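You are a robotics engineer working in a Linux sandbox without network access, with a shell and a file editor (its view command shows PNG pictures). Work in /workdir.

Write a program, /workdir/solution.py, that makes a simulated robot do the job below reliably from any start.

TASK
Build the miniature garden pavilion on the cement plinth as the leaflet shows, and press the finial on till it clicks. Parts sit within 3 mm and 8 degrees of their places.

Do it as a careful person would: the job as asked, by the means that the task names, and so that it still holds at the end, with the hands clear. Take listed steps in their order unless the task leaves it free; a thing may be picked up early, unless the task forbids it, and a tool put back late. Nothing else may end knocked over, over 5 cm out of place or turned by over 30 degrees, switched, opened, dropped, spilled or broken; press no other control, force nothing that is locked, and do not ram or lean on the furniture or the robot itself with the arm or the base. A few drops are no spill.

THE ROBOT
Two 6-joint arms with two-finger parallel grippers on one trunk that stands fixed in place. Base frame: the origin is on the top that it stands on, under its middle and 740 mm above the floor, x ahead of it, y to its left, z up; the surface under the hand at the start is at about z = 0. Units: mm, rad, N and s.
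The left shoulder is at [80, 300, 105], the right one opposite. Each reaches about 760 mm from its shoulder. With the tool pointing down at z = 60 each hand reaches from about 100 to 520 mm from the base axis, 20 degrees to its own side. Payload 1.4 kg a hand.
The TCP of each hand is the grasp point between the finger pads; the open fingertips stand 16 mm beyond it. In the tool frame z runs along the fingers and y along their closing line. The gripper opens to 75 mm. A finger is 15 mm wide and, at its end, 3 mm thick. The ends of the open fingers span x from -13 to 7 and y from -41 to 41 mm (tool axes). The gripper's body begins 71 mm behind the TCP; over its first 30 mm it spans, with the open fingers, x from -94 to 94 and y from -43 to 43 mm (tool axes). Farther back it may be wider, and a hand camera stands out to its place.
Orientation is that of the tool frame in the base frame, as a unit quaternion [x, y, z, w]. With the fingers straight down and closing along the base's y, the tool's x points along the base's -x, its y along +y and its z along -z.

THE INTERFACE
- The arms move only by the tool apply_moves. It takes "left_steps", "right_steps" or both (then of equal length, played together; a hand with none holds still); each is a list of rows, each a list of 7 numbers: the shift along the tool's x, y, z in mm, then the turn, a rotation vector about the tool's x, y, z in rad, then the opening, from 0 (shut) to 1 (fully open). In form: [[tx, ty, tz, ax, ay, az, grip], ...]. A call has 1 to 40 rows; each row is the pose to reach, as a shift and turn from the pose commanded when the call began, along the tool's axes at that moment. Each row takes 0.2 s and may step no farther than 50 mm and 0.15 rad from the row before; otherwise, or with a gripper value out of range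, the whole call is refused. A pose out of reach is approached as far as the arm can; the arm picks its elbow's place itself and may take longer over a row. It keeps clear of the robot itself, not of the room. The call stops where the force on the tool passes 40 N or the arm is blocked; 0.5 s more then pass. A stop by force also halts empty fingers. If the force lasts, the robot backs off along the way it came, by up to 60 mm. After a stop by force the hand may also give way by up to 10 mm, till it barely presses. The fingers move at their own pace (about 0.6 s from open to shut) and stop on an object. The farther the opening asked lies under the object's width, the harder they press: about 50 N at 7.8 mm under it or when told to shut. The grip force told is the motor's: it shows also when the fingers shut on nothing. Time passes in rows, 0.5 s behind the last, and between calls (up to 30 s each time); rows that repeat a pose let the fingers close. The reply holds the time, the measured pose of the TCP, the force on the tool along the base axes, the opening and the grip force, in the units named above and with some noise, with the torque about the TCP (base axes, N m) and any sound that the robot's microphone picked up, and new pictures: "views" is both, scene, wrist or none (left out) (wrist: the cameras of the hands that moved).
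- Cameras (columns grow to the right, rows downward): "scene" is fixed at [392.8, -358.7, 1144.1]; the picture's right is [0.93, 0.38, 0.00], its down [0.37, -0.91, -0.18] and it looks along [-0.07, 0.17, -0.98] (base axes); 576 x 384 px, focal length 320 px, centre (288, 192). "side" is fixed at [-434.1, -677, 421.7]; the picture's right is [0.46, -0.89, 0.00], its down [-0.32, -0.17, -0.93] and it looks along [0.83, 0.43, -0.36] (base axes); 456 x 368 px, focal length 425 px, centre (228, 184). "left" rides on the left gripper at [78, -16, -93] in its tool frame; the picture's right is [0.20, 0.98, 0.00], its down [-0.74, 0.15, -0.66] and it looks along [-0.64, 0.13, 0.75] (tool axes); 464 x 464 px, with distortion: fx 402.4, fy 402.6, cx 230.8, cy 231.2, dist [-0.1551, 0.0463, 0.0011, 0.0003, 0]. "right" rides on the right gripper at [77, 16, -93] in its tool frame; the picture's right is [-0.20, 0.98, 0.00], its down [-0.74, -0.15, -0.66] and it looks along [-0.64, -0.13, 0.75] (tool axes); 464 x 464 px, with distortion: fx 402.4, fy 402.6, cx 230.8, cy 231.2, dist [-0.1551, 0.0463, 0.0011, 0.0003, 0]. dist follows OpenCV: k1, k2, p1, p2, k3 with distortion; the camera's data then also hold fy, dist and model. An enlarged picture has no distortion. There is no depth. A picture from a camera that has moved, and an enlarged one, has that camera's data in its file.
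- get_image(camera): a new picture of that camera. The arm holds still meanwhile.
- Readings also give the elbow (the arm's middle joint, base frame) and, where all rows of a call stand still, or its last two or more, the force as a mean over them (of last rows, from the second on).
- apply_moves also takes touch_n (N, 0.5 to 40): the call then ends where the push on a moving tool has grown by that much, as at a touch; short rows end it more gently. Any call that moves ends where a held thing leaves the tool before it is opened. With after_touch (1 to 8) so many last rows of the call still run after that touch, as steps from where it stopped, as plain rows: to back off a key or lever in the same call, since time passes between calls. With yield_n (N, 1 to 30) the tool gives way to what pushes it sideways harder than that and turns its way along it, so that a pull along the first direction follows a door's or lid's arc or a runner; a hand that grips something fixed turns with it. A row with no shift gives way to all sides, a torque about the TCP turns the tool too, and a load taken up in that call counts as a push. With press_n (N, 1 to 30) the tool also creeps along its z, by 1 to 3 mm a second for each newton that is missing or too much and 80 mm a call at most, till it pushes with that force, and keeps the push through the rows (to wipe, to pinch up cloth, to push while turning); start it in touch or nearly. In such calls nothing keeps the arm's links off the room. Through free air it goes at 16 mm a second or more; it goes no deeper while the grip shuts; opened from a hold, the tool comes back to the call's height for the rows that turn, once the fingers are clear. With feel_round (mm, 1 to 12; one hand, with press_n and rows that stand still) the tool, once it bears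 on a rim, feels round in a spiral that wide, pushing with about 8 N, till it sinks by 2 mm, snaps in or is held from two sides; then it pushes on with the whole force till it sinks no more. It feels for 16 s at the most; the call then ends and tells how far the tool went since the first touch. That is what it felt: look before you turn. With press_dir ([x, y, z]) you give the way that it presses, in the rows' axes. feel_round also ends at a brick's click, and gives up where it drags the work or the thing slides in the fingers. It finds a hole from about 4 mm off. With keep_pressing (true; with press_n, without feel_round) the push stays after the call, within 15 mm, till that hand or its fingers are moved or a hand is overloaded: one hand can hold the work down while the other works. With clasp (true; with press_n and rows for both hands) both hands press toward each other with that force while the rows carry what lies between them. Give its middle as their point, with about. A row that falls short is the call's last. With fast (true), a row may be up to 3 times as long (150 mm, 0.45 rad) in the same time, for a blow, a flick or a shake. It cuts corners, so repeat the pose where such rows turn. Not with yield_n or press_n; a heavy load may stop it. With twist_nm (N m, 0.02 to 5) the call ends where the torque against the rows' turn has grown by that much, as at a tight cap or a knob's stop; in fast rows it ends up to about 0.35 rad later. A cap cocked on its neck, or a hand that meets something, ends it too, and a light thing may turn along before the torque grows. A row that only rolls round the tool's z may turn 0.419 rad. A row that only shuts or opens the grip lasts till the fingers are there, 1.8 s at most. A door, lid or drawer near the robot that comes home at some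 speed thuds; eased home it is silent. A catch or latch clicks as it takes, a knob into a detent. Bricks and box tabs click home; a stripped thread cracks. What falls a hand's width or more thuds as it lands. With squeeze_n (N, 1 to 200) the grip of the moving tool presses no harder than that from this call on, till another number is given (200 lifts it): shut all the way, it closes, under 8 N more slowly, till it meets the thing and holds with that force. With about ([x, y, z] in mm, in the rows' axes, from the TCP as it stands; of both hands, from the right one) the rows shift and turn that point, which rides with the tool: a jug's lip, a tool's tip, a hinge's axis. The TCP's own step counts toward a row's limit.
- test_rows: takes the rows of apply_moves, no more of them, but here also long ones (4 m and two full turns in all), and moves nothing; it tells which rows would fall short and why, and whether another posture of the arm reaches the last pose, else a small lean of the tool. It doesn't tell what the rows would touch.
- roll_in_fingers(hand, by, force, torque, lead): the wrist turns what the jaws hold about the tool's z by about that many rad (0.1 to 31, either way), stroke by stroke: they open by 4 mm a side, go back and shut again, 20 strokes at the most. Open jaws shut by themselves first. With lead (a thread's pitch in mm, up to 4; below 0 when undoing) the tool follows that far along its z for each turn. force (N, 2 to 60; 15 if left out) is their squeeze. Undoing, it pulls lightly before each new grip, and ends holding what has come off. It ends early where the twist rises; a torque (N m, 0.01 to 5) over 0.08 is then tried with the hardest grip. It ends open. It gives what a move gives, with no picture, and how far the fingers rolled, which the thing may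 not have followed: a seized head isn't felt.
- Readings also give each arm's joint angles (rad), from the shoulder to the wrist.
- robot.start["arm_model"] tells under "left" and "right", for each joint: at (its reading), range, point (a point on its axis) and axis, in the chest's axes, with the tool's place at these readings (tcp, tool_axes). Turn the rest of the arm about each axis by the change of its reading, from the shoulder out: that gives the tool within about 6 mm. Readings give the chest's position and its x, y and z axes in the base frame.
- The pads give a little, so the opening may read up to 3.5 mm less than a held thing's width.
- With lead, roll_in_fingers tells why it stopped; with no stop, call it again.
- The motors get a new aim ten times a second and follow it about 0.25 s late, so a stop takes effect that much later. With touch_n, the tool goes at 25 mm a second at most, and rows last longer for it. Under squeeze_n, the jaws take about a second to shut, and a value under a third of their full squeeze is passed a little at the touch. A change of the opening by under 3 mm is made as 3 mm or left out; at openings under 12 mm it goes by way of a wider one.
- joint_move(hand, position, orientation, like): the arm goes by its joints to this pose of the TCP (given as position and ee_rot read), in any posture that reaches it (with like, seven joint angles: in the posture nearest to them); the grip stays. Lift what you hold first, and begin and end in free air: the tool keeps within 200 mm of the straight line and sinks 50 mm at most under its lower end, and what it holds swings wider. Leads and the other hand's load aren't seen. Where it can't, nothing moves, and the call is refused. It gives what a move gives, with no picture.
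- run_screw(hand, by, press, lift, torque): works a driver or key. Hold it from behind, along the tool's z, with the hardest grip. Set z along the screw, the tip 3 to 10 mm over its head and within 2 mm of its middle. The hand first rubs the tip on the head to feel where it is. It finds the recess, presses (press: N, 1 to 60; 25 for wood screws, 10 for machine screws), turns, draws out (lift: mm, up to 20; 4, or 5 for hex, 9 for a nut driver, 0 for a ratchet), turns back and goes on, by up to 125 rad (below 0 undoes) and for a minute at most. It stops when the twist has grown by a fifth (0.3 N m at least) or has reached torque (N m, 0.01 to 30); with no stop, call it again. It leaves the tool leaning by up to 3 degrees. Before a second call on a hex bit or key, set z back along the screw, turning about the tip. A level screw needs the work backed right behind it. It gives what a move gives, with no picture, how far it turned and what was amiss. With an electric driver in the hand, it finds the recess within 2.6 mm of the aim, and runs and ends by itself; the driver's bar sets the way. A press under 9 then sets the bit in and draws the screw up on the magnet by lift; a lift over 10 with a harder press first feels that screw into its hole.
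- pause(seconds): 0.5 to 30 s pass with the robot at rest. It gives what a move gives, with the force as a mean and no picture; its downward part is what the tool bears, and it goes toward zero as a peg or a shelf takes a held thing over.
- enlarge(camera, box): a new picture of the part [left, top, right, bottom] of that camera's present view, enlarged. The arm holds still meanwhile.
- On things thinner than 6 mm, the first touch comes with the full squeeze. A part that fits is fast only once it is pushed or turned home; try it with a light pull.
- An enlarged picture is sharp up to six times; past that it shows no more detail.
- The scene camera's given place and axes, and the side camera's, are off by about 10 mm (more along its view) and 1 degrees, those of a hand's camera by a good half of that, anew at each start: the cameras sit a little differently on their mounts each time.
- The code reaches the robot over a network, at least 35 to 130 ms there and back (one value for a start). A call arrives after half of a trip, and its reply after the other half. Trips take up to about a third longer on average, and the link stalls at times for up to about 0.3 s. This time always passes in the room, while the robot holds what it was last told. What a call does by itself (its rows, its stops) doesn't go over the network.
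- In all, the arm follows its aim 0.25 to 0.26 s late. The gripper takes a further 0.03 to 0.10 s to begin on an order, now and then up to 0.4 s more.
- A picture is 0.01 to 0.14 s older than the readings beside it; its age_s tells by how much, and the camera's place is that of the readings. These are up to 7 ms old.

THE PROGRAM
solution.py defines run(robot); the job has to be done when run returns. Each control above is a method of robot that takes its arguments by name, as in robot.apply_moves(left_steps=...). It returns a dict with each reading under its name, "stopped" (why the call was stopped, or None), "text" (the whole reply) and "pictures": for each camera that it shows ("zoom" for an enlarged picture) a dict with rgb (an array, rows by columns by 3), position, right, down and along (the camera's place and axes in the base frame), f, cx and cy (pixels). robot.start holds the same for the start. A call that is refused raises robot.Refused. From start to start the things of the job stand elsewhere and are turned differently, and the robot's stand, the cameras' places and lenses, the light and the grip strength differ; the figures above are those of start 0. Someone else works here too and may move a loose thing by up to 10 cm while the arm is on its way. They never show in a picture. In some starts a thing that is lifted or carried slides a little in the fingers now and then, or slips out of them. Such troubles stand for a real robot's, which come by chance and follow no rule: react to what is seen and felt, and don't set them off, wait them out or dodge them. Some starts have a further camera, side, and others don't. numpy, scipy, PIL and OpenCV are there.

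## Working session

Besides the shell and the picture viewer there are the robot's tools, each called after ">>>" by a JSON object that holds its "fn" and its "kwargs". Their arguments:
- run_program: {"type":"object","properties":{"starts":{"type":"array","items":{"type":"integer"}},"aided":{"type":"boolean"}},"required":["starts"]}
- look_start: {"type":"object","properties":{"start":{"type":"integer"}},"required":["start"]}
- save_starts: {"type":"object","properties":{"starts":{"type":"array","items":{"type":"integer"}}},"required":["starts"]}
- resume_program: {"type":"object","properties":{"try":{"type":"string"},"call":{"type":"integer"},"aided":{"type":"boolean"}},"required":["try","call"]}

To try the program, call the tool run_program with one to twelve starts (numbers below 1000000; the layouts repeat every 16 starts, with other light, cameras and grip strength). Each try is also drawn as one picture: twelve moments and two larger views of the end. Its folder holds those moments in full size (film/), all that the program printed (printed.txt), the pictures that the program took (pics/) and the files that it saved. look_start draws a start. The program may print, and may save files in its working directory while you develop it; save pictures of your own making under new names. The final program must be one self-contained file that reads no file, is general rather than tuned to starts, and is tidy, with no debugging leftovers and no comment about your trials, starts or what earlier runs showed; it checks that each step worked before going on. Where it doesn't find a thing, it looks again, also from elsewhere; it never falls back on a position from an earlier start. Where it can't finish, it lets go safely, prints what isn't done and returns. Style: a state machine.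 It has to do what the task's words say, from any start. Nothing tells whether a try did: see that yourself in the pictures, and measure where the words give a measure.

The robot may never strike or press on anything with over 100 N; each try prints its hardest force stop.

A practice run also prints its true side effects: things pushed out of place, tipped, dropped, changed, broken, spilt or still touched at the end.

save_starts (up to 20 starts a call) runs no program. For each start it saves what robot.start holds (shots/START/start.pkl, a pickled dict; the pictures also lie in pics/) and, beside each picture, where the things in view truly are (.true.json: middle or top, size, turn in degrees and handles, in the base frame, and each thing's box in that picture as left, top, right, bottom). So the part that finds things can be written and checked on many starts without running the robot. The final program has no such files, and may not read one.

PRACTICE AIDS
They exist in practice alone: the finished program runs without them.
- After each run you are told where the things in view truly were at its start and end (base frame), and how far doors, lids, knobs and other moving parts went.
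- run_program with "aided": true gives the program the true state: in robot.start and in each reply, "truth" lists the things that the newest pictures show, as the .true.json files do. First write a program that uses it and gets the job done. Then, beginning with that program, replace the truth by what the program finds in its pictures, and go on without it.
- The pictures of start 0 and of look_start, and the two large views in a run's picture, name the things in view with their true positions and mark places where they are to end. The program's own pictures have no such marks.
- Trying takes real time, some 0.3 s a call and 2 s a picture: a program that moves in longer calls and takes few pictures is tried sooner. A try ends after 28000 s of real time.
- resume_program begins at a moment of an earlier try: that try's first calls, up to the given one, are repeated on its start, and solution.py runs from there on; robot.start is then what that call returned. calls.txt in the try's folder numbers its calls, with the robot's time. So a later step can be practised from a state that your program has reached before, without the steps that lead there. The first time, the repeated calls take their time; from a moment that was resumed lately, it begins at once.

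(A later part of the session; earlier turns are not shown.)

View /workdir/view/m.png

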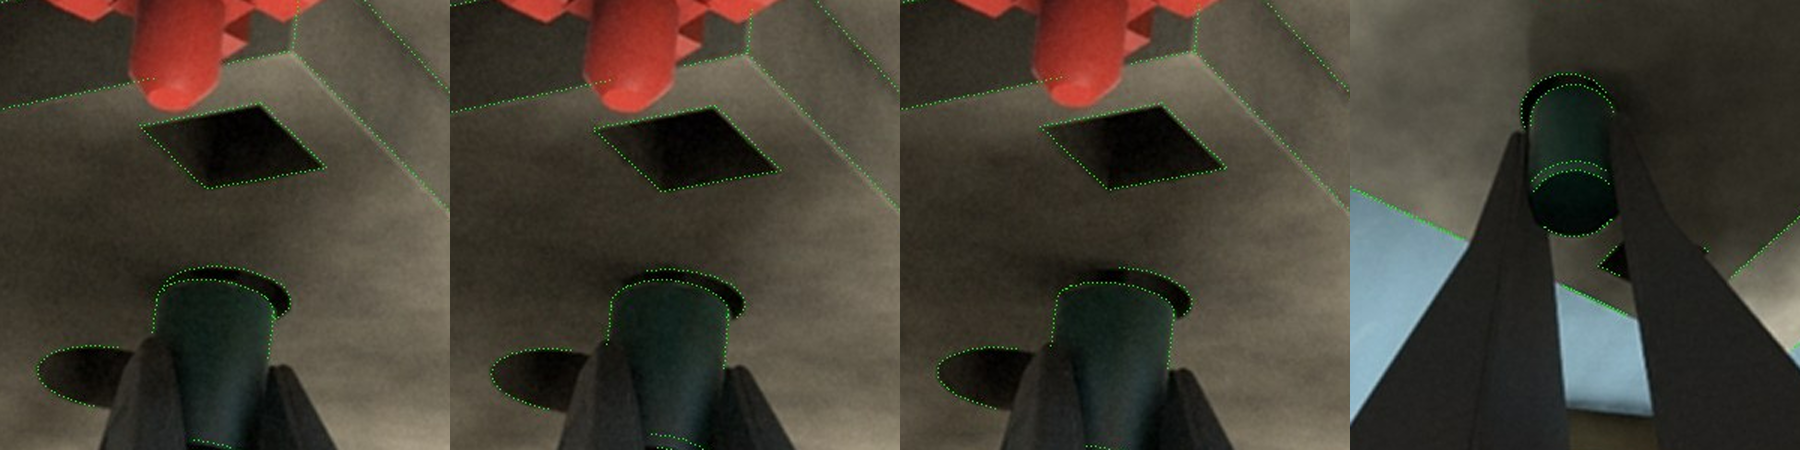

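```bash
cd /workdir; wc -l src/*; cat tools/ed.py; cat tools/build.sh
```

```text
   105 src/10_geometry.py
   123 src/20_shape.py
   166 src/25_parts.py
    92 src/30_belief.py
   240 src/35_vision.py
   136 src/40_chain.py
   188 src/45_arm.py
   153 src/50_room.py
   316 src/60_world.py
   116 src/70_plan.py
    96 src/75_pull.py
   515 src/80_job.py
  2246 total
def sub(f,a,b,n=1):
    f='/workdir/'+(f if '/' in f else [x for x in __import__('glob').glob('src/'+f+'*',root_dir='/workdir')][0])
    s=open(f).read();assert a in s,(f,a);assert n!=1 or s.count(a)==1,('ambiguous',f,a);open(f,'w').write(s.replace(a,b))
def between(f,a,b,new):
    f='/workdir/'+(f if '/' in f else [x for x in __import__('glob').glob('src/'+f+'*',root_dir='/workdir')][0])
    s=open(f).read();i=s.index(a);j=s.index(b,i+1) if b else len(s);open(f,'w').write(s[:i]+new+s[j:])
#!/bin/bash
cd /workdir; cat src/[0-9]*.py "$@" > solution.py; python3 -m py_compile solution.py
```

```bash
cd /workdir; cat src/10_geometry* src/20_shape* src/25_parts* src/30_belief*
```

```text
import re
from functools import cached_property, lru_cache

import cv2
import numpy as np
from scipy.spatial import ConvexHull
from scipy.spatial.transform import Rotation

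# ----------------------------------------------------------------------------
# Poses: 4x4 matrices, mm and rad. A small change of pose is (shift, turn).
# ----------------------------------------------------------------------------

X, Y, Z = np.eye(3)
DEG = np.pi / 180


def turn(vector):
    return cv2.Rodrigues(np.asarray(vector, float))[0]


def turn_vector(R):
    return Rotation.from_matrix(R).as_rotvec()


def spin(axis, angles):
    """Rotations about one unit axis, for any array of angles."""
    K, a = np.cross(np.eye(3), axis), np.asarray(angles, float)[..., None, None]
    return np.eye(3) + np.sin(a) * K + (1 - np.cos(a)) * (K @ K)


def nearest_rotation(M):
    u, _, vt = np.linalg.svd(M)
    return u @ vt


def pose(R=np.eye(3), p=(0, 0, 0)):
    T = np.zeros(np.broadcast_shapes(np.shape(R)[:-2], np.shape(p)[:-1]) + (4, 4))
    T[..., :3, :3], T[..., :3, 3], T[..., 3, 3] = R, p, 1
    return T


def flat_pose(x, y, z=0.0, yaw=0.0):
    return pose(spin(Z, yaw), (x, y, z))


def inverse(T):
    return pose(T[:3, :3].T, -T[:3, :3].T @ T[:3, 3])


def carry(T, points):
    moved = np.asarray(points, float) @ np.swapaxes(T[..., :3, :3], -1, -2)
    return moved + (T[:3, 3] if T.ndim == 2 else T[..., None, :3, 3])


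def nudge(T, change):
    return T @ pose(turn(change[3:]), change[:3])


def gap(A, B):
    """The change, along A's axes, that takes A to B."""
    D = inverse(A) @ B
    return np.r_[D[:3, 3], turn_vector(D[:3, :3])]


def shifted(T, by):
    return pose(T[..., :3, :3], T[..., :3, 3] + by)


def yaw_of(T):
    return np.arctan2(T[1, 0] - T[0, 1], T[0, 0] + T[1, 1])


def lean_of(T):
    return np.arccos(np.clip(T[2, 2], -1, 1))


def length(v):
    return float(np.linalg.norm(v))


def unit(v):
    return np.asarray(v, float) / max(length(v), 1e-9)


def wrapped(angle):
    return (angle + np.pi) % (2 * np.pi) - np.pi


def adjoint(T):
    A = np.zeros((6, 6))
    A[:3, :3] = A[3:, 3:] = T[:3, :3]
    A[:3, 3:] = np.cross(T[:3, 3], T[:3, :3].T).T
    return A


def spread(shift, degrees):
    """A pose's covariance from standard deviations; each argument is one number or three."""
    return np.diag(np.r_[np.ones(3) * shift, np.ones(3) * degrees * DEG] ** 2)


def in_axes(R, covariance):
    """A covariance given along outer axes, for a frame that is turned by R against them."""
    A = adjoint(pose(R.T))
    return A @ covariance @ A.T



# ----------------------------------------------------------------------------
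# Shapes: convex solids that fill space, and the edges that a camera sees.
# ----------------------------------------------------------------------------

def rectangle(width, depth, x=0.0, y=0.0):
    return np.array([[-1, -1], [1, -1], [1, 1], [-1, 1]]) * [width / 2, depth / 2] + [x, y]


def square(width, x=0.0, y=0.0):
    return rectangle(width, width, x, y)


def circle(radius, x=0.0, y=0.0, n=32):
    a = np.arange(n) * 2 * np.pi / n
    return np.c_[x + radius * np.cos(a), y + radius * np.sin(a)]


def at_height(outline, z):
    return np.c_[outline, np.full(len(outline), float(z))]


class Shape:
    def __init__(self):
        self.solids, self.lines, self.flanks = [], [], []

    def solid(self, *corners):
        self.solids.append(np.vstack(corners).astype(float))
        return self

    def stroke(self, points):
        self.lines += list(zip(points, points[1:]))
        return self

    def rim(self, outline, z):
        return self.stroke(at_height(np.vstack([outline, outline[:1]]), z))

    def loft(self, low, z0, high, z1, foot=True, top=True, sides=True):
        A, B = at_height(low, z0), at_height(high, z1)
        for outline, z in [(low, z0)] * foot + [(high, z1)] * top:
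            self.rim(outline, z)
        self.lines += list(zip(A, B)) * sides
        return self.solid(A, B)

    def block(self, outline, z0, z1, **edges):
        return self.loft(outline, z0, outline, z1, **edges)

    def filler(self, outline, z0, z1):
        return self.block(outline, z0, z1, foot=False, top=False, sides=False)

    def lathe(self, profile, rims):
        """A body turned about z, from (radius, height) pairs; rims: the pairs that show as circles."""
        for (r0, z0), (r1, z1) in zip(profile, profile[1:]):
            if z1 > z0:
                self.solid(at_height(circle(r0, n=16), z0), at_height(circle(r1, n=16), z1))
                self.flanks.append((r0, z0, r1, z1))
        for k in rims:
            self.rim(circle(profile[k][0]), profile[k][1])
        return self

    @cached_property
    def corners(self):
        return np.vstack(self.solids)

    @cached_property
    def middle(self):
        return (self.corners.min(0) + self.corners.max(0)) / 2

    @cached_property
    def radius(self):
        return np.linalg.norm(self.corners - self.middle, axis=1).max()

    @cached_property
    def faces(self):
        """Each solid's face planes."""
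        planes = [ConvexHull(corners).equations for corners in self.solids]
        return [p[np.unique(p.round(3), axis=0, return_index=True)[1]] for p in planes]

    @cached_property
    def _packed(self):
        return np.vstack(self.faces), np.cumsum([0] + [len(f) for f in self.faces[:-1]])

    @cached_property
    def skin(self):
        """Points spread evenly over the surface."""
        random = np.random.default_rng(0)
        tiles = np.vstack([corners[ConvexHull(corners).simplices] for corners in self.solids])
        area = np.linalg.norm(np.cross(tiles[:, 1] - tiles[:, 0], tiles[:, 2] - tiles[:, 0]), axis=1)
        chosen = tiles[random.choice(len(tiles), 300, p=area / area.sum())]
        return np.einsum("nk,nkj->nj", random.dirichlet(np.ones(3), len(chosen)), chosen)

    def edges(self, eye):
        """The fixed edges, and the outlines of round flanks as seen from eye."""
        lines = list(self.lines)
        away, bearing = max(np.hypot(*eye[:2]), 1e-6), np.arctan2(eye[1], eye[0])
        for r0, z0, r1, z1 in self.flanks:
            cosine = (r0 + (r1 - r0) / (z1 - z0) * (eye[2] - z0)) / away
            for side in (-1, 1) if abs(cosine) < 1 else ():
                a = bearing + side * np.arccos(cosine)
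                lines.append(([r0 * np.cos(a), r0 * np.sin(a), z0], [r1 * np.cos(a), r1 * np.sin(a), z1]))
        return np.array(lines, float).reshape(-1, 2, 3)

    def hides(self, points, eye, grow=-0.12):
        planes, first = self._packed
        out = points @ planes[:, :3].T + planes[:, 3] - grow
        rate = (eye - points) @ planes[:, :3].T + 1e-12
        cross = -out / rate
        enter = np.maximum.reduceat(np.where(rate < 0, cross, 0), first, axis=1)
        leave = np.minimum.reduceat(np.where(rate > 0, cross, 1), first, axis=1)
        return (np.maximum(enter, 0) < np.minimum(leave, 1)).any(1)


class Balls:
    """Something that only ever hides other things."""

    def __init__(self, centres, radius):
        self.centres, self.radius = centres, radius

    def hides(self, points, eye, grow=0.0):
        rays, to = points - eye, self.centres - eye
        share = np.clip(rays @ to.T / (rays ** 2).sum(1)[:, None], 0, 1)
        return (np.linalg.norm(rays[:, None] * share[..., None] - to, axis=2) < self.radius + grow).any(1)


# ----------------------------------------------------------------------------
# The kit, and the leaflet's steps. Each thing's origin is under its middle;
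# the plinth's is under the middle of the posts, with the step toward -y.
# ----------------------------------------------------------------------------

CORNERS = square(100)
TIER = 30.0


def plinth_shape():
    shape = Shape().block(rectangle(164, 194, 0, -15), 0, 14.5).block(square(136), 14.5, TIER)
    for x, y in CORNERS:
        shape.rim(square(17, x, y), TIER)
    for radius, x, y in (8.6, -29, -14), (8.6, 29, -14), (10.6, 0, 4):
        shape.rim(circle(radius, x, y), TIER)
    return shape.rim(rectangle(47.6, 33.2, 0, -87.2), 14.5)


def step_shape():
    shape = Shape().filler(rectangle(46, 32), 0, 12).filler(rectangle(46, 18, 0, 7), 12, 20)
    profile = np.array([(-16, 1), (-16, 12), (-2, 12), (-2, 20), (16, 20), (16, 1), (-16, 1)])
    ends = [np.c_[np.full(len(profile), x), profile] for x in (-23, 23)]
    shape.lines += list(zip(*ends))[:-1]
    return shape.stroke(ends[0]).stroke(ends[1])


def post_shape():
    shape = Shape().block(square(16), 1, 12, top=False, sides=False).filler(square(14), 0, 1).filler(square(8), 12, 88)
    for x, y in square(2):
        shape.filler(square(5.5, 5.25 * x, 5.25 * y), 12, 91)
        shape.stroke(np.array([(8 * x, 8 * y, 1), (8 * x, 8 * y, 91)]))
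        shape.stroke(np.array([(8 * x, 2.5 * y, 12), (8 * x, 2.5 * y, 91), (8 * x, 8 * y, 91),
                               (2.5 * x, 8 * y, 91), (2.5 * x, 8 * y, 12)]))
    return shape.lathe([(3.3, 88), (3.3, 98), (1.7, 100)], [2])


def frame_shape():
    shape = Shape()
    for width in 118, 84:
        shape.rim(square(width), 0).rim(square(width), 12)
        shape.lines += list(zip(at_height(square(width), 0), at_height(square(width), 12)))
    for side in -50.5, 50.5:
        shape.filler(rectangle(118, 17, 0, side), 0, 12).filler(rectangle(17, 118, side, 0), 0, 12)
    for x, y in CORNERS:
        shape.rim(circle(4, x, y, 16), 12)
    return shape


def large_roof_shape():
    shape = Shape().block(square(82.8), 2, 8, top=False).filler(square(79), 0, 2).block(square(156), 8, 12)
    shape.loft(square(156), 12, square(90), 22, False, False, False).loft(square(90), 22, square(30), 41, False, False, False)
    return shape.block(square(30), 41, 62.6, foot=False).filler(square(27.2), 62.6, 64)


def small_roof_shape():
    shape = Shape().block(square(86), 0, 4).loft(square(86), 4, square(17.6), 25.5, False, False, False)
    return shape.lathe([(8, 25.5), (8, 40), (2.37, 40), (2.37, 47.5), (1.1, 49)], [0, 1])


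def finial_shape():
    return Shape().lathe([(7.5, 0), (7.5, 10.4), (4.4, 13.5), (6.5, 16.6), (0.7, 27)], [0, 1, 3])


def leaflet_shape():
    low, high = rectangle(420, 193), rectangle(420, 2, 0, 57)
    face = np.vstack([at_height(low[:2], 0), at_height(high[1::-1], 265), at_height(low[:1], 0)])
    return Shape().solid(at_height(low, 0), at_height(high, 265)).stroke(face)


class Colour:
    def __init__(self, hues, saturations, least_light=0):
        self.hues, self.saturations, self.least_light = hues, saturations, least_light

    def is_like(self, other):
        return all(a[0] < b[1] and b[0] < a[1] for a, b in ((self.hues, other.hues), (self.saturations, other.saturations)))

    def mask(self, view):
        hue, saturation, light = view.colours
        return (((hue - self.hues[0]) % 360 <= self.hues[1] - self.hues[0]) & (light > self.least_light)
                & (saturation >= self.saturations[0]) & (saturation <= self.saturations[1]))


TOP = Colour((197, 245), (0.12, 0.6))
GREY = Colour((0, 360), (0, 0.15), 65)
GREEN = Colour((140, 197), (0.25, 9))
RED = Colour((-20, 40), (0.22, 9))
ORANGE = Colour((15, 46), (0.38, 9))
BROWN = Colour((0, 55), (0.11, 0.55))
PINE = Colour((45, 80), (0.18, 9))
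GOLD = Colour((62, 100), (0.3, 9))


class Kind:
    """turns: how often it looks the same in a turn about z (ROUND: always).
    holds: where it can be pinched, as the first arguments of Grasp.
    lying: the turns, in degrees, that take it from upright to the other ways in which it lies still."""

    def __init__(self, name, shape, colour, turns, holds=(), lying=()):
        self.name, self.shape, self.colour, self.turns, self.holds = name, shape, colour, turns, holds
        self.rests = [pose(turn(vector * DEG)) for vector in (0 * Z, *lying)]
        self.rests = [shifted(T, -np.r_[carry(T, shape.middle)[:2], carry(T, shape.corners)[:, 2].min()]) for T in self.rests]

    def equals(self, T):
        return T @ flat_pose(0, 0, 0, np.arange(self.turns) * 2 * np.pi / self.turns)

    def yaws(self, rest, last):
        """The turns on the top that are worth trying in a search, around the last one; the leaflet faces the robot."""
        middle, half = (-90 * DEG, 45) if self is LEAFLET else (last, 180 / self.turns if lean_of(rest) < 0.1 else 180)
        return middle + np.arange(-half, half + 1, 15 if self.shape.radius < 60 else 7.5) * DEG


def nearest_equal(kind, T, near):
    """Of the poses in which a thing at T looks the same, the one that is turned least against near."""
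    angle = yaw_of(inverse(T) @ near)
    step = 2 * np.pi / kind.turns
    return T @ flat_pose(0, 0, 0, angle if kind.turns == ROUND else round(angle / step) * step)


ROUND = 24
PLINTH = Kind("plinth", plinth_shape(), GREY, 1)
RACK = Kind("parts holder", Shape().block(rectangle(230, 130), 0, 18), PINE, 2)
LEAFLET = Kind("leaflet", leaflet_shape(), GREY, 1)
STEP = Kind("step block", step_shape(), GREY, 1,
            [(0, 7, z, way, 46, cost) for z, cost in ((12, 0), (15.5, 1)) for way in (90, -90)]
            + [(0, 7, 17.5, way, 18, 2) for way in (0, 180)] + [(0, 0, 8, way, 32, 1) for way in (0, 180)],
            [-90 * X, 90 * Y, -90 * Y])
STOOL = Kind("drum stool", Shape().lathe([(7.1, 0), (7.85, 0.7), (7.85, 23.6), (7.1, 25)], [1, 2, 3]), GREEN, ROUND,
             [(0, 0, 16, 0, 15.8, 0), (0, 0, 19.5, 0, 15.8, 0.7)], [90 * Y])
TABLE = Kind("miniature table", Shape().lathe([(10, 0), (10, 28), (15.6, 28), (15.6, 37)], [0, 2, 3]), GREY, ROUND,
             [(0, 0, 30, 0, 31.2, 0), (0, 0, 33, 0, 31.2, 0.7)], [79 * Y, 180 * Y])
POST = Kind("grooved post", post_shape(), RED, 4,
            [(0, 0, z, 0, 16, cost) for z, cost in ((42, 0.3), (58, 0), (76, 0.6))], [90 * Y])
SCREEN = Kind("lattice screen", Shape().block(rectangle(90.4, 4), 0, 70), PINE, 2,
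              [(x, 0, z, 0, 4, abs(x) / 60 + cost) for x in (-26, 0, 26) for z, cost in ((24, 0.3), (42, 0), (58, 0.2))], [90 * X])
RAILING = Kind("low railing", Shape().block(rectangle(90.4, 4), 0, 32), PINE, 2,
               [(x, 0, z, 0, 4, abs(x) / 60 + cost) for x in (-26, 0, 26) for z, cost in ((21, 0), (25, 0.3))], [90 * X])
FRAME = Kind("beam frame", frame_shape(), BROWN, 4,
             [(0, y, z, 0, 17, cost) for y in (-50.5, 50.5) for z, cost in ((6, 0), (8, 0.4), (9.5, 1.5))])
LARGE_ROOF = Kind("large roof", large_roof_shape(), ORANGE, 4, [(0, 0, 50, 0, 30, 0), (0, 0, 54, 0, 30, 0.5)])
SMALL_ROOF = Kind("small roof", small_roof_shape(), ORANGE, 4,
                  [(0, 0, z, way, 16, cost) for z, cost in ((32, 0), (35, 0.6)) for way in range(0, 90, 15)])
FINIAL = Kind("finial", finial_shape(), GOLD, ROUND, [(0, 0, 10, 0, 15, 0), (0, 0, 7.5, 90, 27, 2, 1), (0, 0, 7.5, -90, 27, 2, 1)], [97 * Y])


class Place:
    """A part's place; depth: how far it sinks from where it first meets its seat; on: the parts that make the seat."""

    def __init__(self, kind, x, y, z, depth, on=None, degrees=0):
        self.kind, self.T, self.depth, self.on = kind, flat_pose(x, y, z, degrees * DEG), depth, on


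LEAFLET_STEPS = [
    [Place(STEP, 0, -87.2, 7, 7.5)],
    [Place(STOOL, -29, -14, 18, 12), Place(STOOL, 29, -14, 18, 12), Place(TABLE, 0, 4, 18, 12)],
    [Place(POST, x, y, 18, 12) for x, y in CORNERS],
    [Place(SCREEN, 0, 50, TIER, 80, POST)],
    [Place(RAILING, x, 0, TIER, 80, POST, 90) for x in (-50, 50)],
    [Place(FRAME, 0, 0, 110, 8, POST)],
    [Place(LARGE_ROOF, 0, 0, 114, 8, FRAME)],
    [Place(SMALL_ROOF, 0, 0, 171.5, 6.5, LARGE_ROOF)],
    [Place(FINIAL, 0, 0, 211.5, 9, SMALL_ROOF)],
]
RACK_SLOTS = ([Place(POST, x, -45, 6, 12) for x in (-90, -30, 30, 90)]
              + [Place(RAILING, x, 5, 6, 12) for x in (-55, 55)] + [Place(SCREEN, 0, 47, 6, 12)])


# ----------------------------------------------------------------------------
# What is known of all poses: one Kalman filter over a tree of frames.
# ----------------------------------------------------------------------------

class Frame:
    def __init__(self, belief, parent, local, covariance):
        self.belief, self.block = belief, slice(len(belief.cov), len(belief.cov) + len(covariance))
        belief.frames.append(self)
        belief.cov = np.pad(belief.cov, (0, len(covariance)))
        self.reset(parent, local, covariance)

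    def reset(self, parent, local, covariance):
        self.parent, self.local = parent, local
        self.belief.cov[self.block] = self.belief.cov[:, self.block] = 0
        self.loosen(covariance)

    def loosen(self, covariance):
        self.belief.cov[self.block, self.block] += covariance

    def fade(self, keep, covariance):
        """Lets an offset that wanders with this covariance drift back toward nothing."""
        self.local = nudge(np.eye(4), keep * gap(np.eye(4), self.local))
        self.belief.cov[self.block] *= keep
        self.belief.cov[:, self.block] *= keep
        self.loosen((1 - keep ** 2) * covariance)

    def change(self, by):
        self.local = nudge(self.local, by)

    def own_rates(self):
        return np.eye(6)

    @property
    def T(self):
        return self.local if self.parent is None else self.parent.T @ self.local

    def rates(self, seen_from=None):
        """How the pose changes with the filter's state."""
        J = np.zeros((6, len(self.belief.cov)))
        J[:, self.block] = self.own_rates()
        if self.parent is not None:
            J += adjoint(inverse(self.local)) @ self.parent.rates()
        if seen_from is not None:
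            J -= adjoint(inverse(self.T) @ seen_from.T) @ seen_from.rates()
        return J

    def covariance(self, seen_from=None):
        J = self.rates(seen_from)
        return J @ self.belief.cov @ J.T + 1e-10 * np.eye(6)

    def hang_on(self, parent):
        """From now on the frame moves with another parent."""
        A = np.eye(len(self.belief.cov))
        A[self.block] = self.rates(parent)
        self.belief.cov = A @ self.belief.cov @ A.T
        self.parent, self.local = parent, self.T if parent is None else inverse(parent.T) @ self.T


class Belief:
    def __init__(self):
        self.frames, self.cov = [], np.zeros((0, 0))

    def learn(self, frame, seen_from, T, information, pull=np.zeros(6), floor=np.zeros((6, 6))):
        """Takes in a measurement of a pose, given as its information and gradient at T, plus a floor of noise."""
        total = np.zeros(len(self.cov))
        for _ in range(3):
            J = frame.rates(seen_from)
            now = frame.T if seen_from is None else inverse(seen_from.T) @ frame.T
            cross = self.cov @ J.T
            gain = cross @ np.linalg.inv(np.eye(6) + information @ (floor + J @ cross))
            step = gain @ (pull + information @ (gap(now, T) + J @ total)) - total
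            total += step
            for each in self.frames:
                each.change(step[each.block])
        self.cov = self.cov - gain @ information @ cross.T
        self.cov = (self.cov + self.cov.T) / 2


class Thing(Frame):
    """A thing of the job. place: where it has been built in; known: whether it is where it is believed to be;
    sunk: how far it has to be lifted straight up to come free; fallen: where it may have dropped to."""
    fallen = ()

    def __init__(self, belief, kind):
        super().__init__(belief, None, np.eye(4), spread(0, 0))
        self.kind, self.shape, self.place, self.known, self.sunk = kind, kind.shape, None, False, 0

    @property
    def middle(self):
        return carry(self.T, self.shape.middle)
```

```bash
cd /workdir; cat src/35_vision* src/40_chain*
```

```text
# ----------------------------------------------------------------------------
# Vision: a shape's pose is found by laying its edges on those of a picture.
# ----------------------------------------------------------------------------

def told_pose(picture):
    return pose(nearest_rotation(np.array([picture[k] for k in ("right", "down", "along")], float).T), picture["position"])


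class View:
    """A picture without distortion, taken from the frame camera."""
    MARGIN = 60

    def __init__(self, picture, camera):
        self.camera, self.f, self.centre = camera, picture["f"], np.array([picture["cx"], picture["cy"]]) - 0.5
        self.rgb = np.ascontiguousarray(picture["rgb"])
        self.size = np.array(self.rgb.shape[1::-1])
        self.image = cv2.GaussianBlur(np.log(self.rgb.astype(np.float32) + 25), (0, 0), 0.8)
        self.grain = float(np.median(np.linalg.norm(self.image[2::3, ::3] - self.image[:-2:3, ::3], axis=2))) / 2
        self._coarse, self._masks = {}, {}

    @cached_property
    def colours(self):
        """Each pixel's hue in degrees, its saturation and its brightness."""
        rgb = cv2.GaussianBlur(self.rgb.astype(np.float32), (0, 0), 0.8)
        red, green, blue = cv2.split(np.log(rgb + 8))
        saturation, hue = cv2.cartToPolar(red - green - 0.01, green - blue - 0.06, angleInDegrees=True)
        return hue, saturation, rgb[..., 1]

    def mask(self, colour):
        if colour not in self._masks:
            self._masks[colour] = colour.mask(self).astype(np.float32)
        return self._masks[colour]

    def project(self, points):
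        """The pixels of points that are given in the camera's frame."""
        return points[..., :2] / np.maximum(points[..., 2:], 1.0) * self.f + self.centre

    def at(self, image, points):
        """What an image of this view holds at these points of the room; 0 outside of it."""
        pixels = self.project(carry(inverse(self.camera.T), np.atleast_2d(points))).astype(np.float32)
        pixels = pixels.reshape(len(pixels), -1, 2)
        return cv2.remap(image, pixels, None, cv2.INTER_LINEAR).reshape(np.shape(points)[:-1])

    def contains(self, pixels, border=4):
        return ((pixels > border) & (pixels < self.size - 1 - border)).all(-1)

    def edge_offsets(self, pixels, normals, reach):
        """For each pixel: how far along its normal edges of the same direction lie, and how sure each is."""
        steps = np.arange(-reach - 2, reach + 3)
        along = normals[:, ::-1] * [1, -1]
        strips = []
        for side in -2, 0, 2:
            at = (pixels[:, None] + normals[:, None] * steps[:, None] + side * along[:, None]).astype(np.float32)
            strips.append(cv2.remap(self.image, at[..., 0], at[..., 1], cv2.INTER_LINEAR, borderMode=cv2.BORDER_REPLICATE))
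        mean = sum(strips) / 3
        across = np.linalg.norm(mean[:, 2:] - mean[:, :-2], axis=2) / 2
        lengthwise = np.linalg.norm(strips[2] - strips[0], axis=2)[:, 2:-2] / 4
        a, b, c = across[:, :-2], across[:, 1:-1], across[:, 2:]
        floor = 0.005 + 1.2 * self.grain
        peak = (b >= a) & (b > c) & (b > floor) & (lengthwise < 0.5 * b + self.grain)
        offsets = steps[2:-2] + np.clip(0.5 * (a - c) / np.minimum(a - 2 * b + c, -1e-9), -1, 1)
        return offsets, np.where(peak, np.minimum(np.sqrt(b / (5 * floor)), 1), 0)

    def coarse_edges(self, shrink):
        """Smooth maps of the edges in 12 directions, on a grid that is shrink pixels wide."""
        if shrink not in self._coarse:
            small = cv2.resize(self.image, None, fx=1 / shrink, fy=1 / shrink, interpolation=cv2.INTER_AREA)
            gx, gy = cv2.Sobel(small, cv2.CV_32F, 1, 0) / 8, cv2.Sobel(small, cv2.CV_32F, 0, 1) / 8
            maps = []
            for a in np.arange(12) * np.pi / 12:
                across = np.linalg.norm(gx * np.cos(a) + gy * np.sin(a), axis=2)
                along = np.linalg.norm(gy * np.cos(a) - gx * np.sin(a), axis=2)
                edge = np.sqrt(np.clip((across - 1.5 * along - 0.5 * self.grain) / 0.08, 0, 1))
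                maps.append(cv2.GaussianBlur(edge, (0, 0), 0.8) - 0.7 * cv2.GaussianBlur(edge, (0, 0), 4))
            self._coarse[shrink] = np.pad(np.array(maps, np.float32), [(0, 0)] + [(self.MARGIN, self.MARGIN)] * 2)
        return self._coarse[shrink]


class Sight:
    """A shape in a view. T: its pose in the camera's frame, expected with this covariance.
    beside, before: (shape, pose, halo) of what may hide it, in its own frame and in the camera's."""
    EDGE_NOISE = 1.5

    def __init__(self, view, shape, T, covariance, beside=(), before=()):
        self.view, self.shape, self.beside, self.before = view, shape, beside, before
        self.T, self.expected, self.covariance, self.firmness = T, T, covariance, np.linalg.inv(covariance)

    def showing(self, points):
        """Which of these points of the shape the camera can see."""
        back, seen = inverse(self.T), carry(self.T, points)
        keep = np.flatnonzero(self.view.contains(self.view.project(seen)) & (seen[:, 2] > 15))
        covers = [(self.shape, np.eye(4), -0.12), *self.beside] + [(s, back @ T, halo) for s, T, halo in self.before]
        for shape, T, halo in covers:
            into = inverse(T)
            keep = keep[~shape.hides(carry(into, points[keep]), carry(into, back[:3, 3]), halo)]
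        return keep

    def sample(self, step=5.0):
        """Spreads points over the edges that show."""
        lines = self.shape.edges(inverse(self.T)[:3, 3])
        ends = self.view.project(carry(self.T, lines))
        span = np.linalg.norm(ends[:, 1] - ends[:, 0], axis=1) + 1e-9
        marks = np.r_[0, np.cumsum(np.minimum(span, 1500) * (carry(self.T, lines)[..., 2] > 15).all(1))]
        at = np.arange(step / 2, marks[-1], step)
        line = np.searchsorted(marks, at) - 1
        points = lines[line, 0] + (lines[line, 1] - lines[line, 0]) * ((at - marks[line]) / np.diff(marks)[line])[:, None]
        keep = self.showing(points)
        self.points = points[keep]
        self.normals = ((ends[:, 1] - ends[:, 0]) / span[:, None])[line[keep], ::-1] * [-1, 1]
        return len(keep)

    def pixels(self):
        return self.view.project(carry(self.T, self.points))

    def rates(self, directions):
        """How the points move along these picture directions as the pose changes."""
        Q = carry(self.T, self.points)
        g = np.c_[directions, -(directions * Q[:, :2]).sum(1) / Q[:, 2]] * self.view.f / Q[:, 2:] @ self.T[:3, :3]
        return np.c_[g, np.cross(self.points, g)]

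    def refine(self, widths):
        """Fits the pose to ever nearer edges. support: the share of the shape's edges that the picture bears out."""
        self.support, self.information, self.pull = 0.0, np.zeros((6, 6)), np.zeros(6)
        for width in widths:
            if self.sample() < 6:
                return
            start, rows = self.pixels(), np.arange(len(self.points))
            offsets, sureness = self.view.edge_offsets(start, self.normals, int(2.5 * width) + 1)
            for last in False, False, False, False, True:
                left = offsets - ((self.pixels() - start) * self.normals).sum(1)[:, None]
                weights = sureness / (1 + (left / width) ** 2) ** 2
                best, J = weights.argmax(1), self.rates(self.normals)
                weighted = J.T * weights[rows, best] / max(self.EDGE_NOISE, width) ** 2
                self.information, self.pull = weighted @ J, weighted @ left[rows, best]
                if not last:
                    self.T = nudge(self.T, np.linalg.solve(self.information + self.firmness,
                                                           self.pull + self.firmness @ gap(self.T, self.expected)))
            self.support = float((sureness / (1 + (left / 1.6) ** 2) ** 2).max(1).mean())

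    @property
    def strain(self):
        off = gap(self.expected, self.T)
        return float(off @ self.firmness @ off)

    def shares(self, colour):
        """How much of what faces the camera is in sight, and how much of that has this colour."""
        skin = self.shape.skin
        seen = skin[self.showing(skin)]
        if len(seen) < 3:
            return 0.0, 0.0
        facing = (~self.shape.hides(skin, inverse(self.T)[:3, 3])).sum()
        return len(seen) / facing, float(self.view.at(self.view.mask(colour), carry(self.view.camera.T @ self.T, seen)).mean())

    def is_of(self, colour):
        """Whether the shape is there: by its edges alone, or by them and its colour."""
        return self.merit > 0.62 or self.merit > 0.45 and self.shares(colour)[1] > 0.2

    def apartness(self, colour):
        """How much of what lies right around the shape has another colour."""
        outline = cv2.convexHull(self.view.project(carry(self.T, self.shape.corners)).astype(np.int32))
        ring = cv2.fillConvexPoly(cv2.polylines(np.zeros(self.view.size[::-1], np.uint8), [outline], True, 1, 16), outline, 0)
        return 1 - cv2.mean(self.view.mask(colour), ring)[0]

    def guesses(self, draws):
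        """Poses that lay the shape's edges on edges of the picture, each with its score, the best first."""
        if self.sample(7.0) < 8:
            return []
        keep = np.linspace(0, len(self.points) - 1, min(len(self.points), 200)).astype(int)
        self.points, self.normals = self.points[keep], self.normals[keep]
        pixels, C = self.pixels(), self.covariance
        J = np.stack([self.rates(np.tile(d, (len(keep), 1))) for d in np.eye(2)], 1)
        slide = J.mean(0)
        S = slide @ C @ slide.T + np.eye(2)
        gain = C @ slide.T @ np.linalg.inv(S)
        shrink = 3 if np.ptp(pixels, axis=0).max() > 130 else 2
        reach = np.minimum(np.ceil(3 * np.sqrt(np.diag(S)) / shrink), View.MARGIN - 2).astype(int) + 1
        grid = np.stack(np.meshgrid(*[np.arange(-r, r + 1) for r in reach]), -1)
        unlikely = 0.004 * np.einsum("...i,ij,...j", grid * shrink, np.linalg.inv(S), grid * shrink)
        windows = np.lib.stride_tricks.sliding_window_view(self.view.coarse_edges(shrink), grid.shape[:2], axis=(1, 2))
        layer = np.round(np.arctan2(self.normals[:, 1], self.normals[:, 0]) * 12 / np.pi).astype(int) % 12
        random, root, found = np.random.default_rng(0), np.linalg.cholesky(C), []
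        for k in range(draws):
            later = k > draws // 2
            change = (found[k % 5][1] if later else 0) + root @ random.normal(size=6) * (0.4 if later else 1.1) * (k > 0)
            change -= gain @ slide @ change
            cells = np.round((pixels + J @ change + 0.5) / shrink - 0.5).astype(int) + View.MARGIN - reach
            cells = np.clip(cells, 0, np.array(windows.shape[2:0:-1]) - 1)
            score = windows[layer, cells[:, 1], cells[:, 0]].mean(0) - unlikely
            best = np.unravel_index(score.argmax(), score.shape)
            found = sorted(found + [(score[best], change + gain @ (grid[best] * shrink))], key=lambda each: -each[0])
        chosen = []
        for score, change in found:
            if all(((J @ (change - other)) ** 2).sum(1).mean() > 9 for _, other in chosen):
                chosen.append((score, change))
        return [(score, nudge(self.T, change)) for score, change in chosen]

    def blur(self):
        """By how many pixels the edges may lie off where they are expected."""
        J = self.rates(self.normals)
        return np.sqrt(np.einsum("ni,ij,nj->", J, self.covariance, J) / len(J))

    @property
    def merit(self):
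        return self.support * min(len(self.points) / 12, 1) - 0.003 * self.strain

    def search(self, count=3, draws=50):
        """Finds the pose, from as far as it may be."""
        if self.sample() >= 6 and self.blur() > 1.5:
            tried = []
            for self.T in [self.T] + [T for _, T in self.guesses(draws)[:count]]:
                self.refine((4.0, 2.2, 1.2))
                tried.append((self.merit, self.T))
            self.T = max(tried, key=lambda each: each[0])[1]
        self.refine((1.8, 1.2))
        return self


def box_around(whole, seen, radius):
    """The part of a camera's picture that shows a ball, whose middle is given in the camera's frame."""
    size = np.array(whole["rgb"].shape[1::-1])
    part = size * np.clip(2 * radius * whole["f"] / seen[2] / size.min(), 1 / 8, 1)
    corner = np.clip(seen[:2] / seen[2] * whole["f"] + [whole["cx"], whole["cy"]] - part / 2, 0, size - part)
    return np.r_[corner, corner + part].astype(int).tolist()


def mosaic(whole, tiles, zoom):
    """One sharp picture from enlarged tiles, each matched in brightness to the whole picture."""
    size = tuple(zoom * np.array(whole["rgb"].shape[1::-1]))
    plain = cv2.resize(whole["rgb"], size, interpolation=cv2.INTER_CUBIC)
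    sharp = dict(whole, rgb=plain.copy(), **{key: whole[key] * zoom for key in ("f", "cx", "cy")})
    for tile in tiles:
        scale = sharp["f"] / tile["f"]
        M = np.c_[scale * np.eye(2), [sharp[c] - 0.5 - scale * (tile[c] - 0.5) for c in ("cx", "cy")]]
        laid = cv2.warpAffine(tile["rgb"], M, size, flags=cv2.INTER_CUBIC, borderMode=cv2.BORDER_REPLICATE)
        inside = cv2.warpAffine(np.ones(tile["rgb"].shape[:2], np.uint8), M, size, flags=cv2.INTER_NEAREST) > 0
        gain = np.median((plain[inside][::7] + 1.0) / (laid[inside][::7] + 1.0))
        sharp["rgb"][inside] = np.clip(laid[inside] * gain, 0, 255)
    return sharp


# ----------------------------------------------------------------------------
# The arm's build: its joints, and the room that it and its gripper take up.
# ----------------------------------------------------------------------------

JOINTS = [0, 1, 3, 4, 5, 6]
SHOULDER, ELBOW = 1, 2
FULL_GAP = 75.0
PAD = np.array([0.0, 0.0, 12.0])


def tool_axes(heading, tilt):
    """Fingers down with the camera behind, then tilted forward, then turned to this heading."""
    return spin(Z, heading) @ spin(-Y, tilt) @ np.diag([-1.0, 1.0, -1.0])


class Chain:
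    """One upright joint, three that swing in one plane and a wrist whose two axes meet."""

    def __init__(self, start, side):
        model = start["arm_model"][side]
        self.limits = np.array(model["range"])[JOINTS]
        self.limits[0] = np.clip(self.limits[0], -115 * DEG, 115 * DEG)
        self.points = np.array(model["point"])[JOINTS] + start["chest position"]
        self.axes = np.array([unit(a) for a in np.array(model["axis"])[JOINTS]])
        zero = self.links(-np.array(model["at"])[JOINTS])
        tool = zero[5] @ pose(np.array(model["tool_axes"]).T, np.array(model["tcp"]) + start["chest position"])
        self.axes = np.array([T[:3, :3] @ a for T, a in zip(zero, self.axes)]).round()
        self.points = np.array([carry(T, p) for T, p in zip(zero, self.points)])
        self.points[:, 1] = self.points[0, 1]
        self.points[3:, 0], self.points[4:, 2] = self.points[3:6:2, 0].mean(), self.points[4:, 2].mean()
        self.tool = pose(tool[:3, :3].round(), tool[:3, 3])
        self.base, self.wrist = self.points[0], carry(inverse(self.tool), self.points[5])
        forearm = self.points[3] - self.points[2]
        self.crook = np.arctan2(forearm[0], forearm[2])

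    def links(self, q):
        """How each link has moved from where it is with all joints at zero."""
        moved = [np.eye(4)]
        for k, (axis, point) in enumerate(zip(self.axes, self.points)):
            R = spin(axis, q[..., k])
            moved.append(moved[-1] @ pose(R, point - R @ point))
        return np.stack(moved[1:], -3)

    def forward(self, q):
        return self.links(q)[..., 5, :, :] @ self.tool

    def jacobian(self, q, point=None):
        """The shift and turn of the TCP, or of another point, for each joint and along the base's axes."""
        links = self.links(q)
        axes = np.einsum("kij,kj->ki", links[:, :3, :3], self.axes)
        points = np.einsum("kij,kj->ki", links[:, :3, :3], self.points) + links[:, :3, 3]
        point = (links[5] @ self.tool)[:3, 3] if point is None else point
        return np.vstack([np.cross(axes, point - points).T, axes.T])

    def weight(self, q):
        """About what torque the arm's own weight puts on each joint, in N m."""
        links, P = self.links(q), self.points
        masses = [(1, (P[1] + P[2]) / 2, 1.3), (2, (P[2] + P[3]) / 2, 1.1), (3, P[4], 0.45), (4, P[5], 0.4), (5, carry(self.tool, -90 * Z), 0.7)]
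        return sum(-0.00981 * kg * self.jacobian(q, carry(links[k], point))[2] * (np.arange(6) <= k) for k, point, kg in masses)

    def solve(self, T):
        """The joint angles for each pose, limits aside; NaN where it is too far."""
        wrist = T[..., :3, :3] @ self.wrist + T[..., :3, 3] - self.base
        bearing, side = np.arctan2(wrist[..., 1], wrist[..., 0]), self.axes[4, 0]
        M = spin(Z, -bearing) @ T[..., :3, :3] @ self.tool[:3, :3].T
        pitch = np.arctan2(side * M[..., 0, 1], side * M[..., 2, 1])
        upper, fore, last = np.linalg.norm(np.diff(self.points[1:5], axis=0), axis=1)
        shoulder = self.points[1] - self.base
        out = np.hypot(wrist[..., 0], wrist[..., 1]) - shoulder[0] - last * np.sin(pitch)
        up = wrist[..., 2] - shoulder[2] - last * np.cos(pitch)
        cosine = (out ** 2 + up ** 2 - upper ** 2 - fore ** 2) / (2 * upper * fore)
        bend = np.arccos(np.where(np.abs(cosine) < 1, cosine, np.nan))
        lean = np.arctan2(out, up) - np.arctan2(fore * np.sin(bend), upper + fore * np.cos(bend))
        return np.stack([bearing * self.axes[0, 2], lean, bend - self.crook, wrapped(pitch - lean - bend + self.crook),
                         np.arccos(np.clip(M[..., 1, 1], -1, 1)),
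                         np.arctan2(side * M[..., 1, 0], -side * M[..., 1, 2])], -1)

    def outreach(self, q):
        """How far the wrist stands out from the upright joint's axis; near that axis the arm would swing wildly."""
        lengths = np.linalg.norm(np.diff(self.points[1:5], axis=0), axis=1)
        leans = np.cumsum(q[..., 1:4], -1) + [0, self.crook, 0]
        return self.points[1, 0] - self.base[0] + np.sin(leans) @ lengths

    def strain(self, q):
        """What a posture costs: little in the middle of the joints' ranges, infinity at their ends."""
        room = np.minimum(q - self.limits[:, 0], self.limits[:, 1] - q) / DEG
        room[..., ELBOW] = np.minimum(room[..., ELBOW], (q[..., ELBOW] + self.crook) / DEG / 2 - 4)
        room[..., 4] = room[..., 4] / 3 - 2
        room = np.nan_to_num(room, nan=-1)
        return np.where(room.min(-1) > 3, (12 / np.maximum(room, 3) ** 1.3).sum(-1), np.inf)

    def bones(self, q):
        """Points along the links, from the shoulder to the gripper's motor; the links are 45 mm thick around them."""
        links, P = self.links(q), self.points
        motor = carry(self.tool, self.wrist + Z * 50)
        spans = [(1, P[1], P[2], 7), (2, P[2] - 50 * X, P[3], 8), (3, P[3], P[4] - 30 * X, 3), (5, P[5], motor, 2)]
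        return np.concatenate([carry(links[..., k, :, :], np.linspace(a, b, n)) for k, a, b, n in spans], -2)


FINGER_FRONT = np.array([(6.3, 0.0, 16), (6.5, 0.8, -11), (6.4, 2.9, -46), (6.4, 3.6, -58)])
FINGER_OUTSIDE = np.array([(6.3, 2.9, 16), (6.5, 7.5, -11), (6.4, 21.9, -46), (6.4, 27, -58)])
FINGER_BACK = np.array([(-4.2, 0, 16), (-17.2, 0.1, 2.5), (-52.6, 2.5, -36), (-94, 3.6, -52)])


@lru_cache(maxsize=None)
def gripper_shape(opening):
    """The fingers, with the edges that the hand's own camera sees, and the body behind them."""
    shape = Shape().filler(rectangle(106, max(90, opening + 56), -41, 0), -101, -56)
    for side in -1, 1:
        front, outside, back = [(line + Y * opening / 2) * [1, side, 1] for line in (FINGER_FRONT, FINGER_OUTSIDE, FINGER_BACK)]
        shape.stroke(np.vstack([outside[2::-1], front[:3]])).stroke(np.vstack([front[:1], back[:3]]))
        for k in range(3):
            shape.solid(front[k:k + 2], outside[k:k + 2], back[k:k + 2], back[k:k + 2] + 3 * side * Y)
    return shape


@lru_cache(maxsize=None)
def gripper_cloud(opening, camera_side):
    """Points on the gripper and its camera, and for each the least of Room.MARGINS that it has to keep."""
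    def along(line, step):
        return np.vstack([np.linspace(a, b, int(length(b - a) / step) + 2) for a, b in zip(line, line[1:])])

    def box(low, high, counts):
        grid = np.stack(np.meshgrid(*map(np.linspace, low, high, counts)), -1).reshape(-1, 3)
        return grid[((grid == low) | (grid == high)).any(1)]

    thick = FINGER_BACK + [[0, 3, 0], [0, 5, 0], [0, 14, 0], [0, 22, 0]]
    lines = [FINGER_FRONT, FINGER_OUTSIDE, FINGER_BACK, thick, (FINGER_FRONT + FINGER_BACK) / 2, (FINGER_OUTSIDE + thick) / 2]
    finger = np.vstack([along(line, 7) for line in lines]) + Y * opening / 2
    body = box((-94, -45, -101), (12, 45, -62), (6, 5, 2))
    camera = np.vstack([carry(pose(spin(Y, -41 * DEG), (88, 0, -106)), box((-17, -17, -17), (17, 17, 17), (3, 3, 3))),
                        along(np.array([(0, 0, -115), (70, 0, -115)]), 18)])
    points = np.vstack([finger, finger * [1, -1, 1], body, camera + Y * 16 * camera_side])
    return points, (np.arange(len(points)) >= 2 * len(finger)).astype(int)
```

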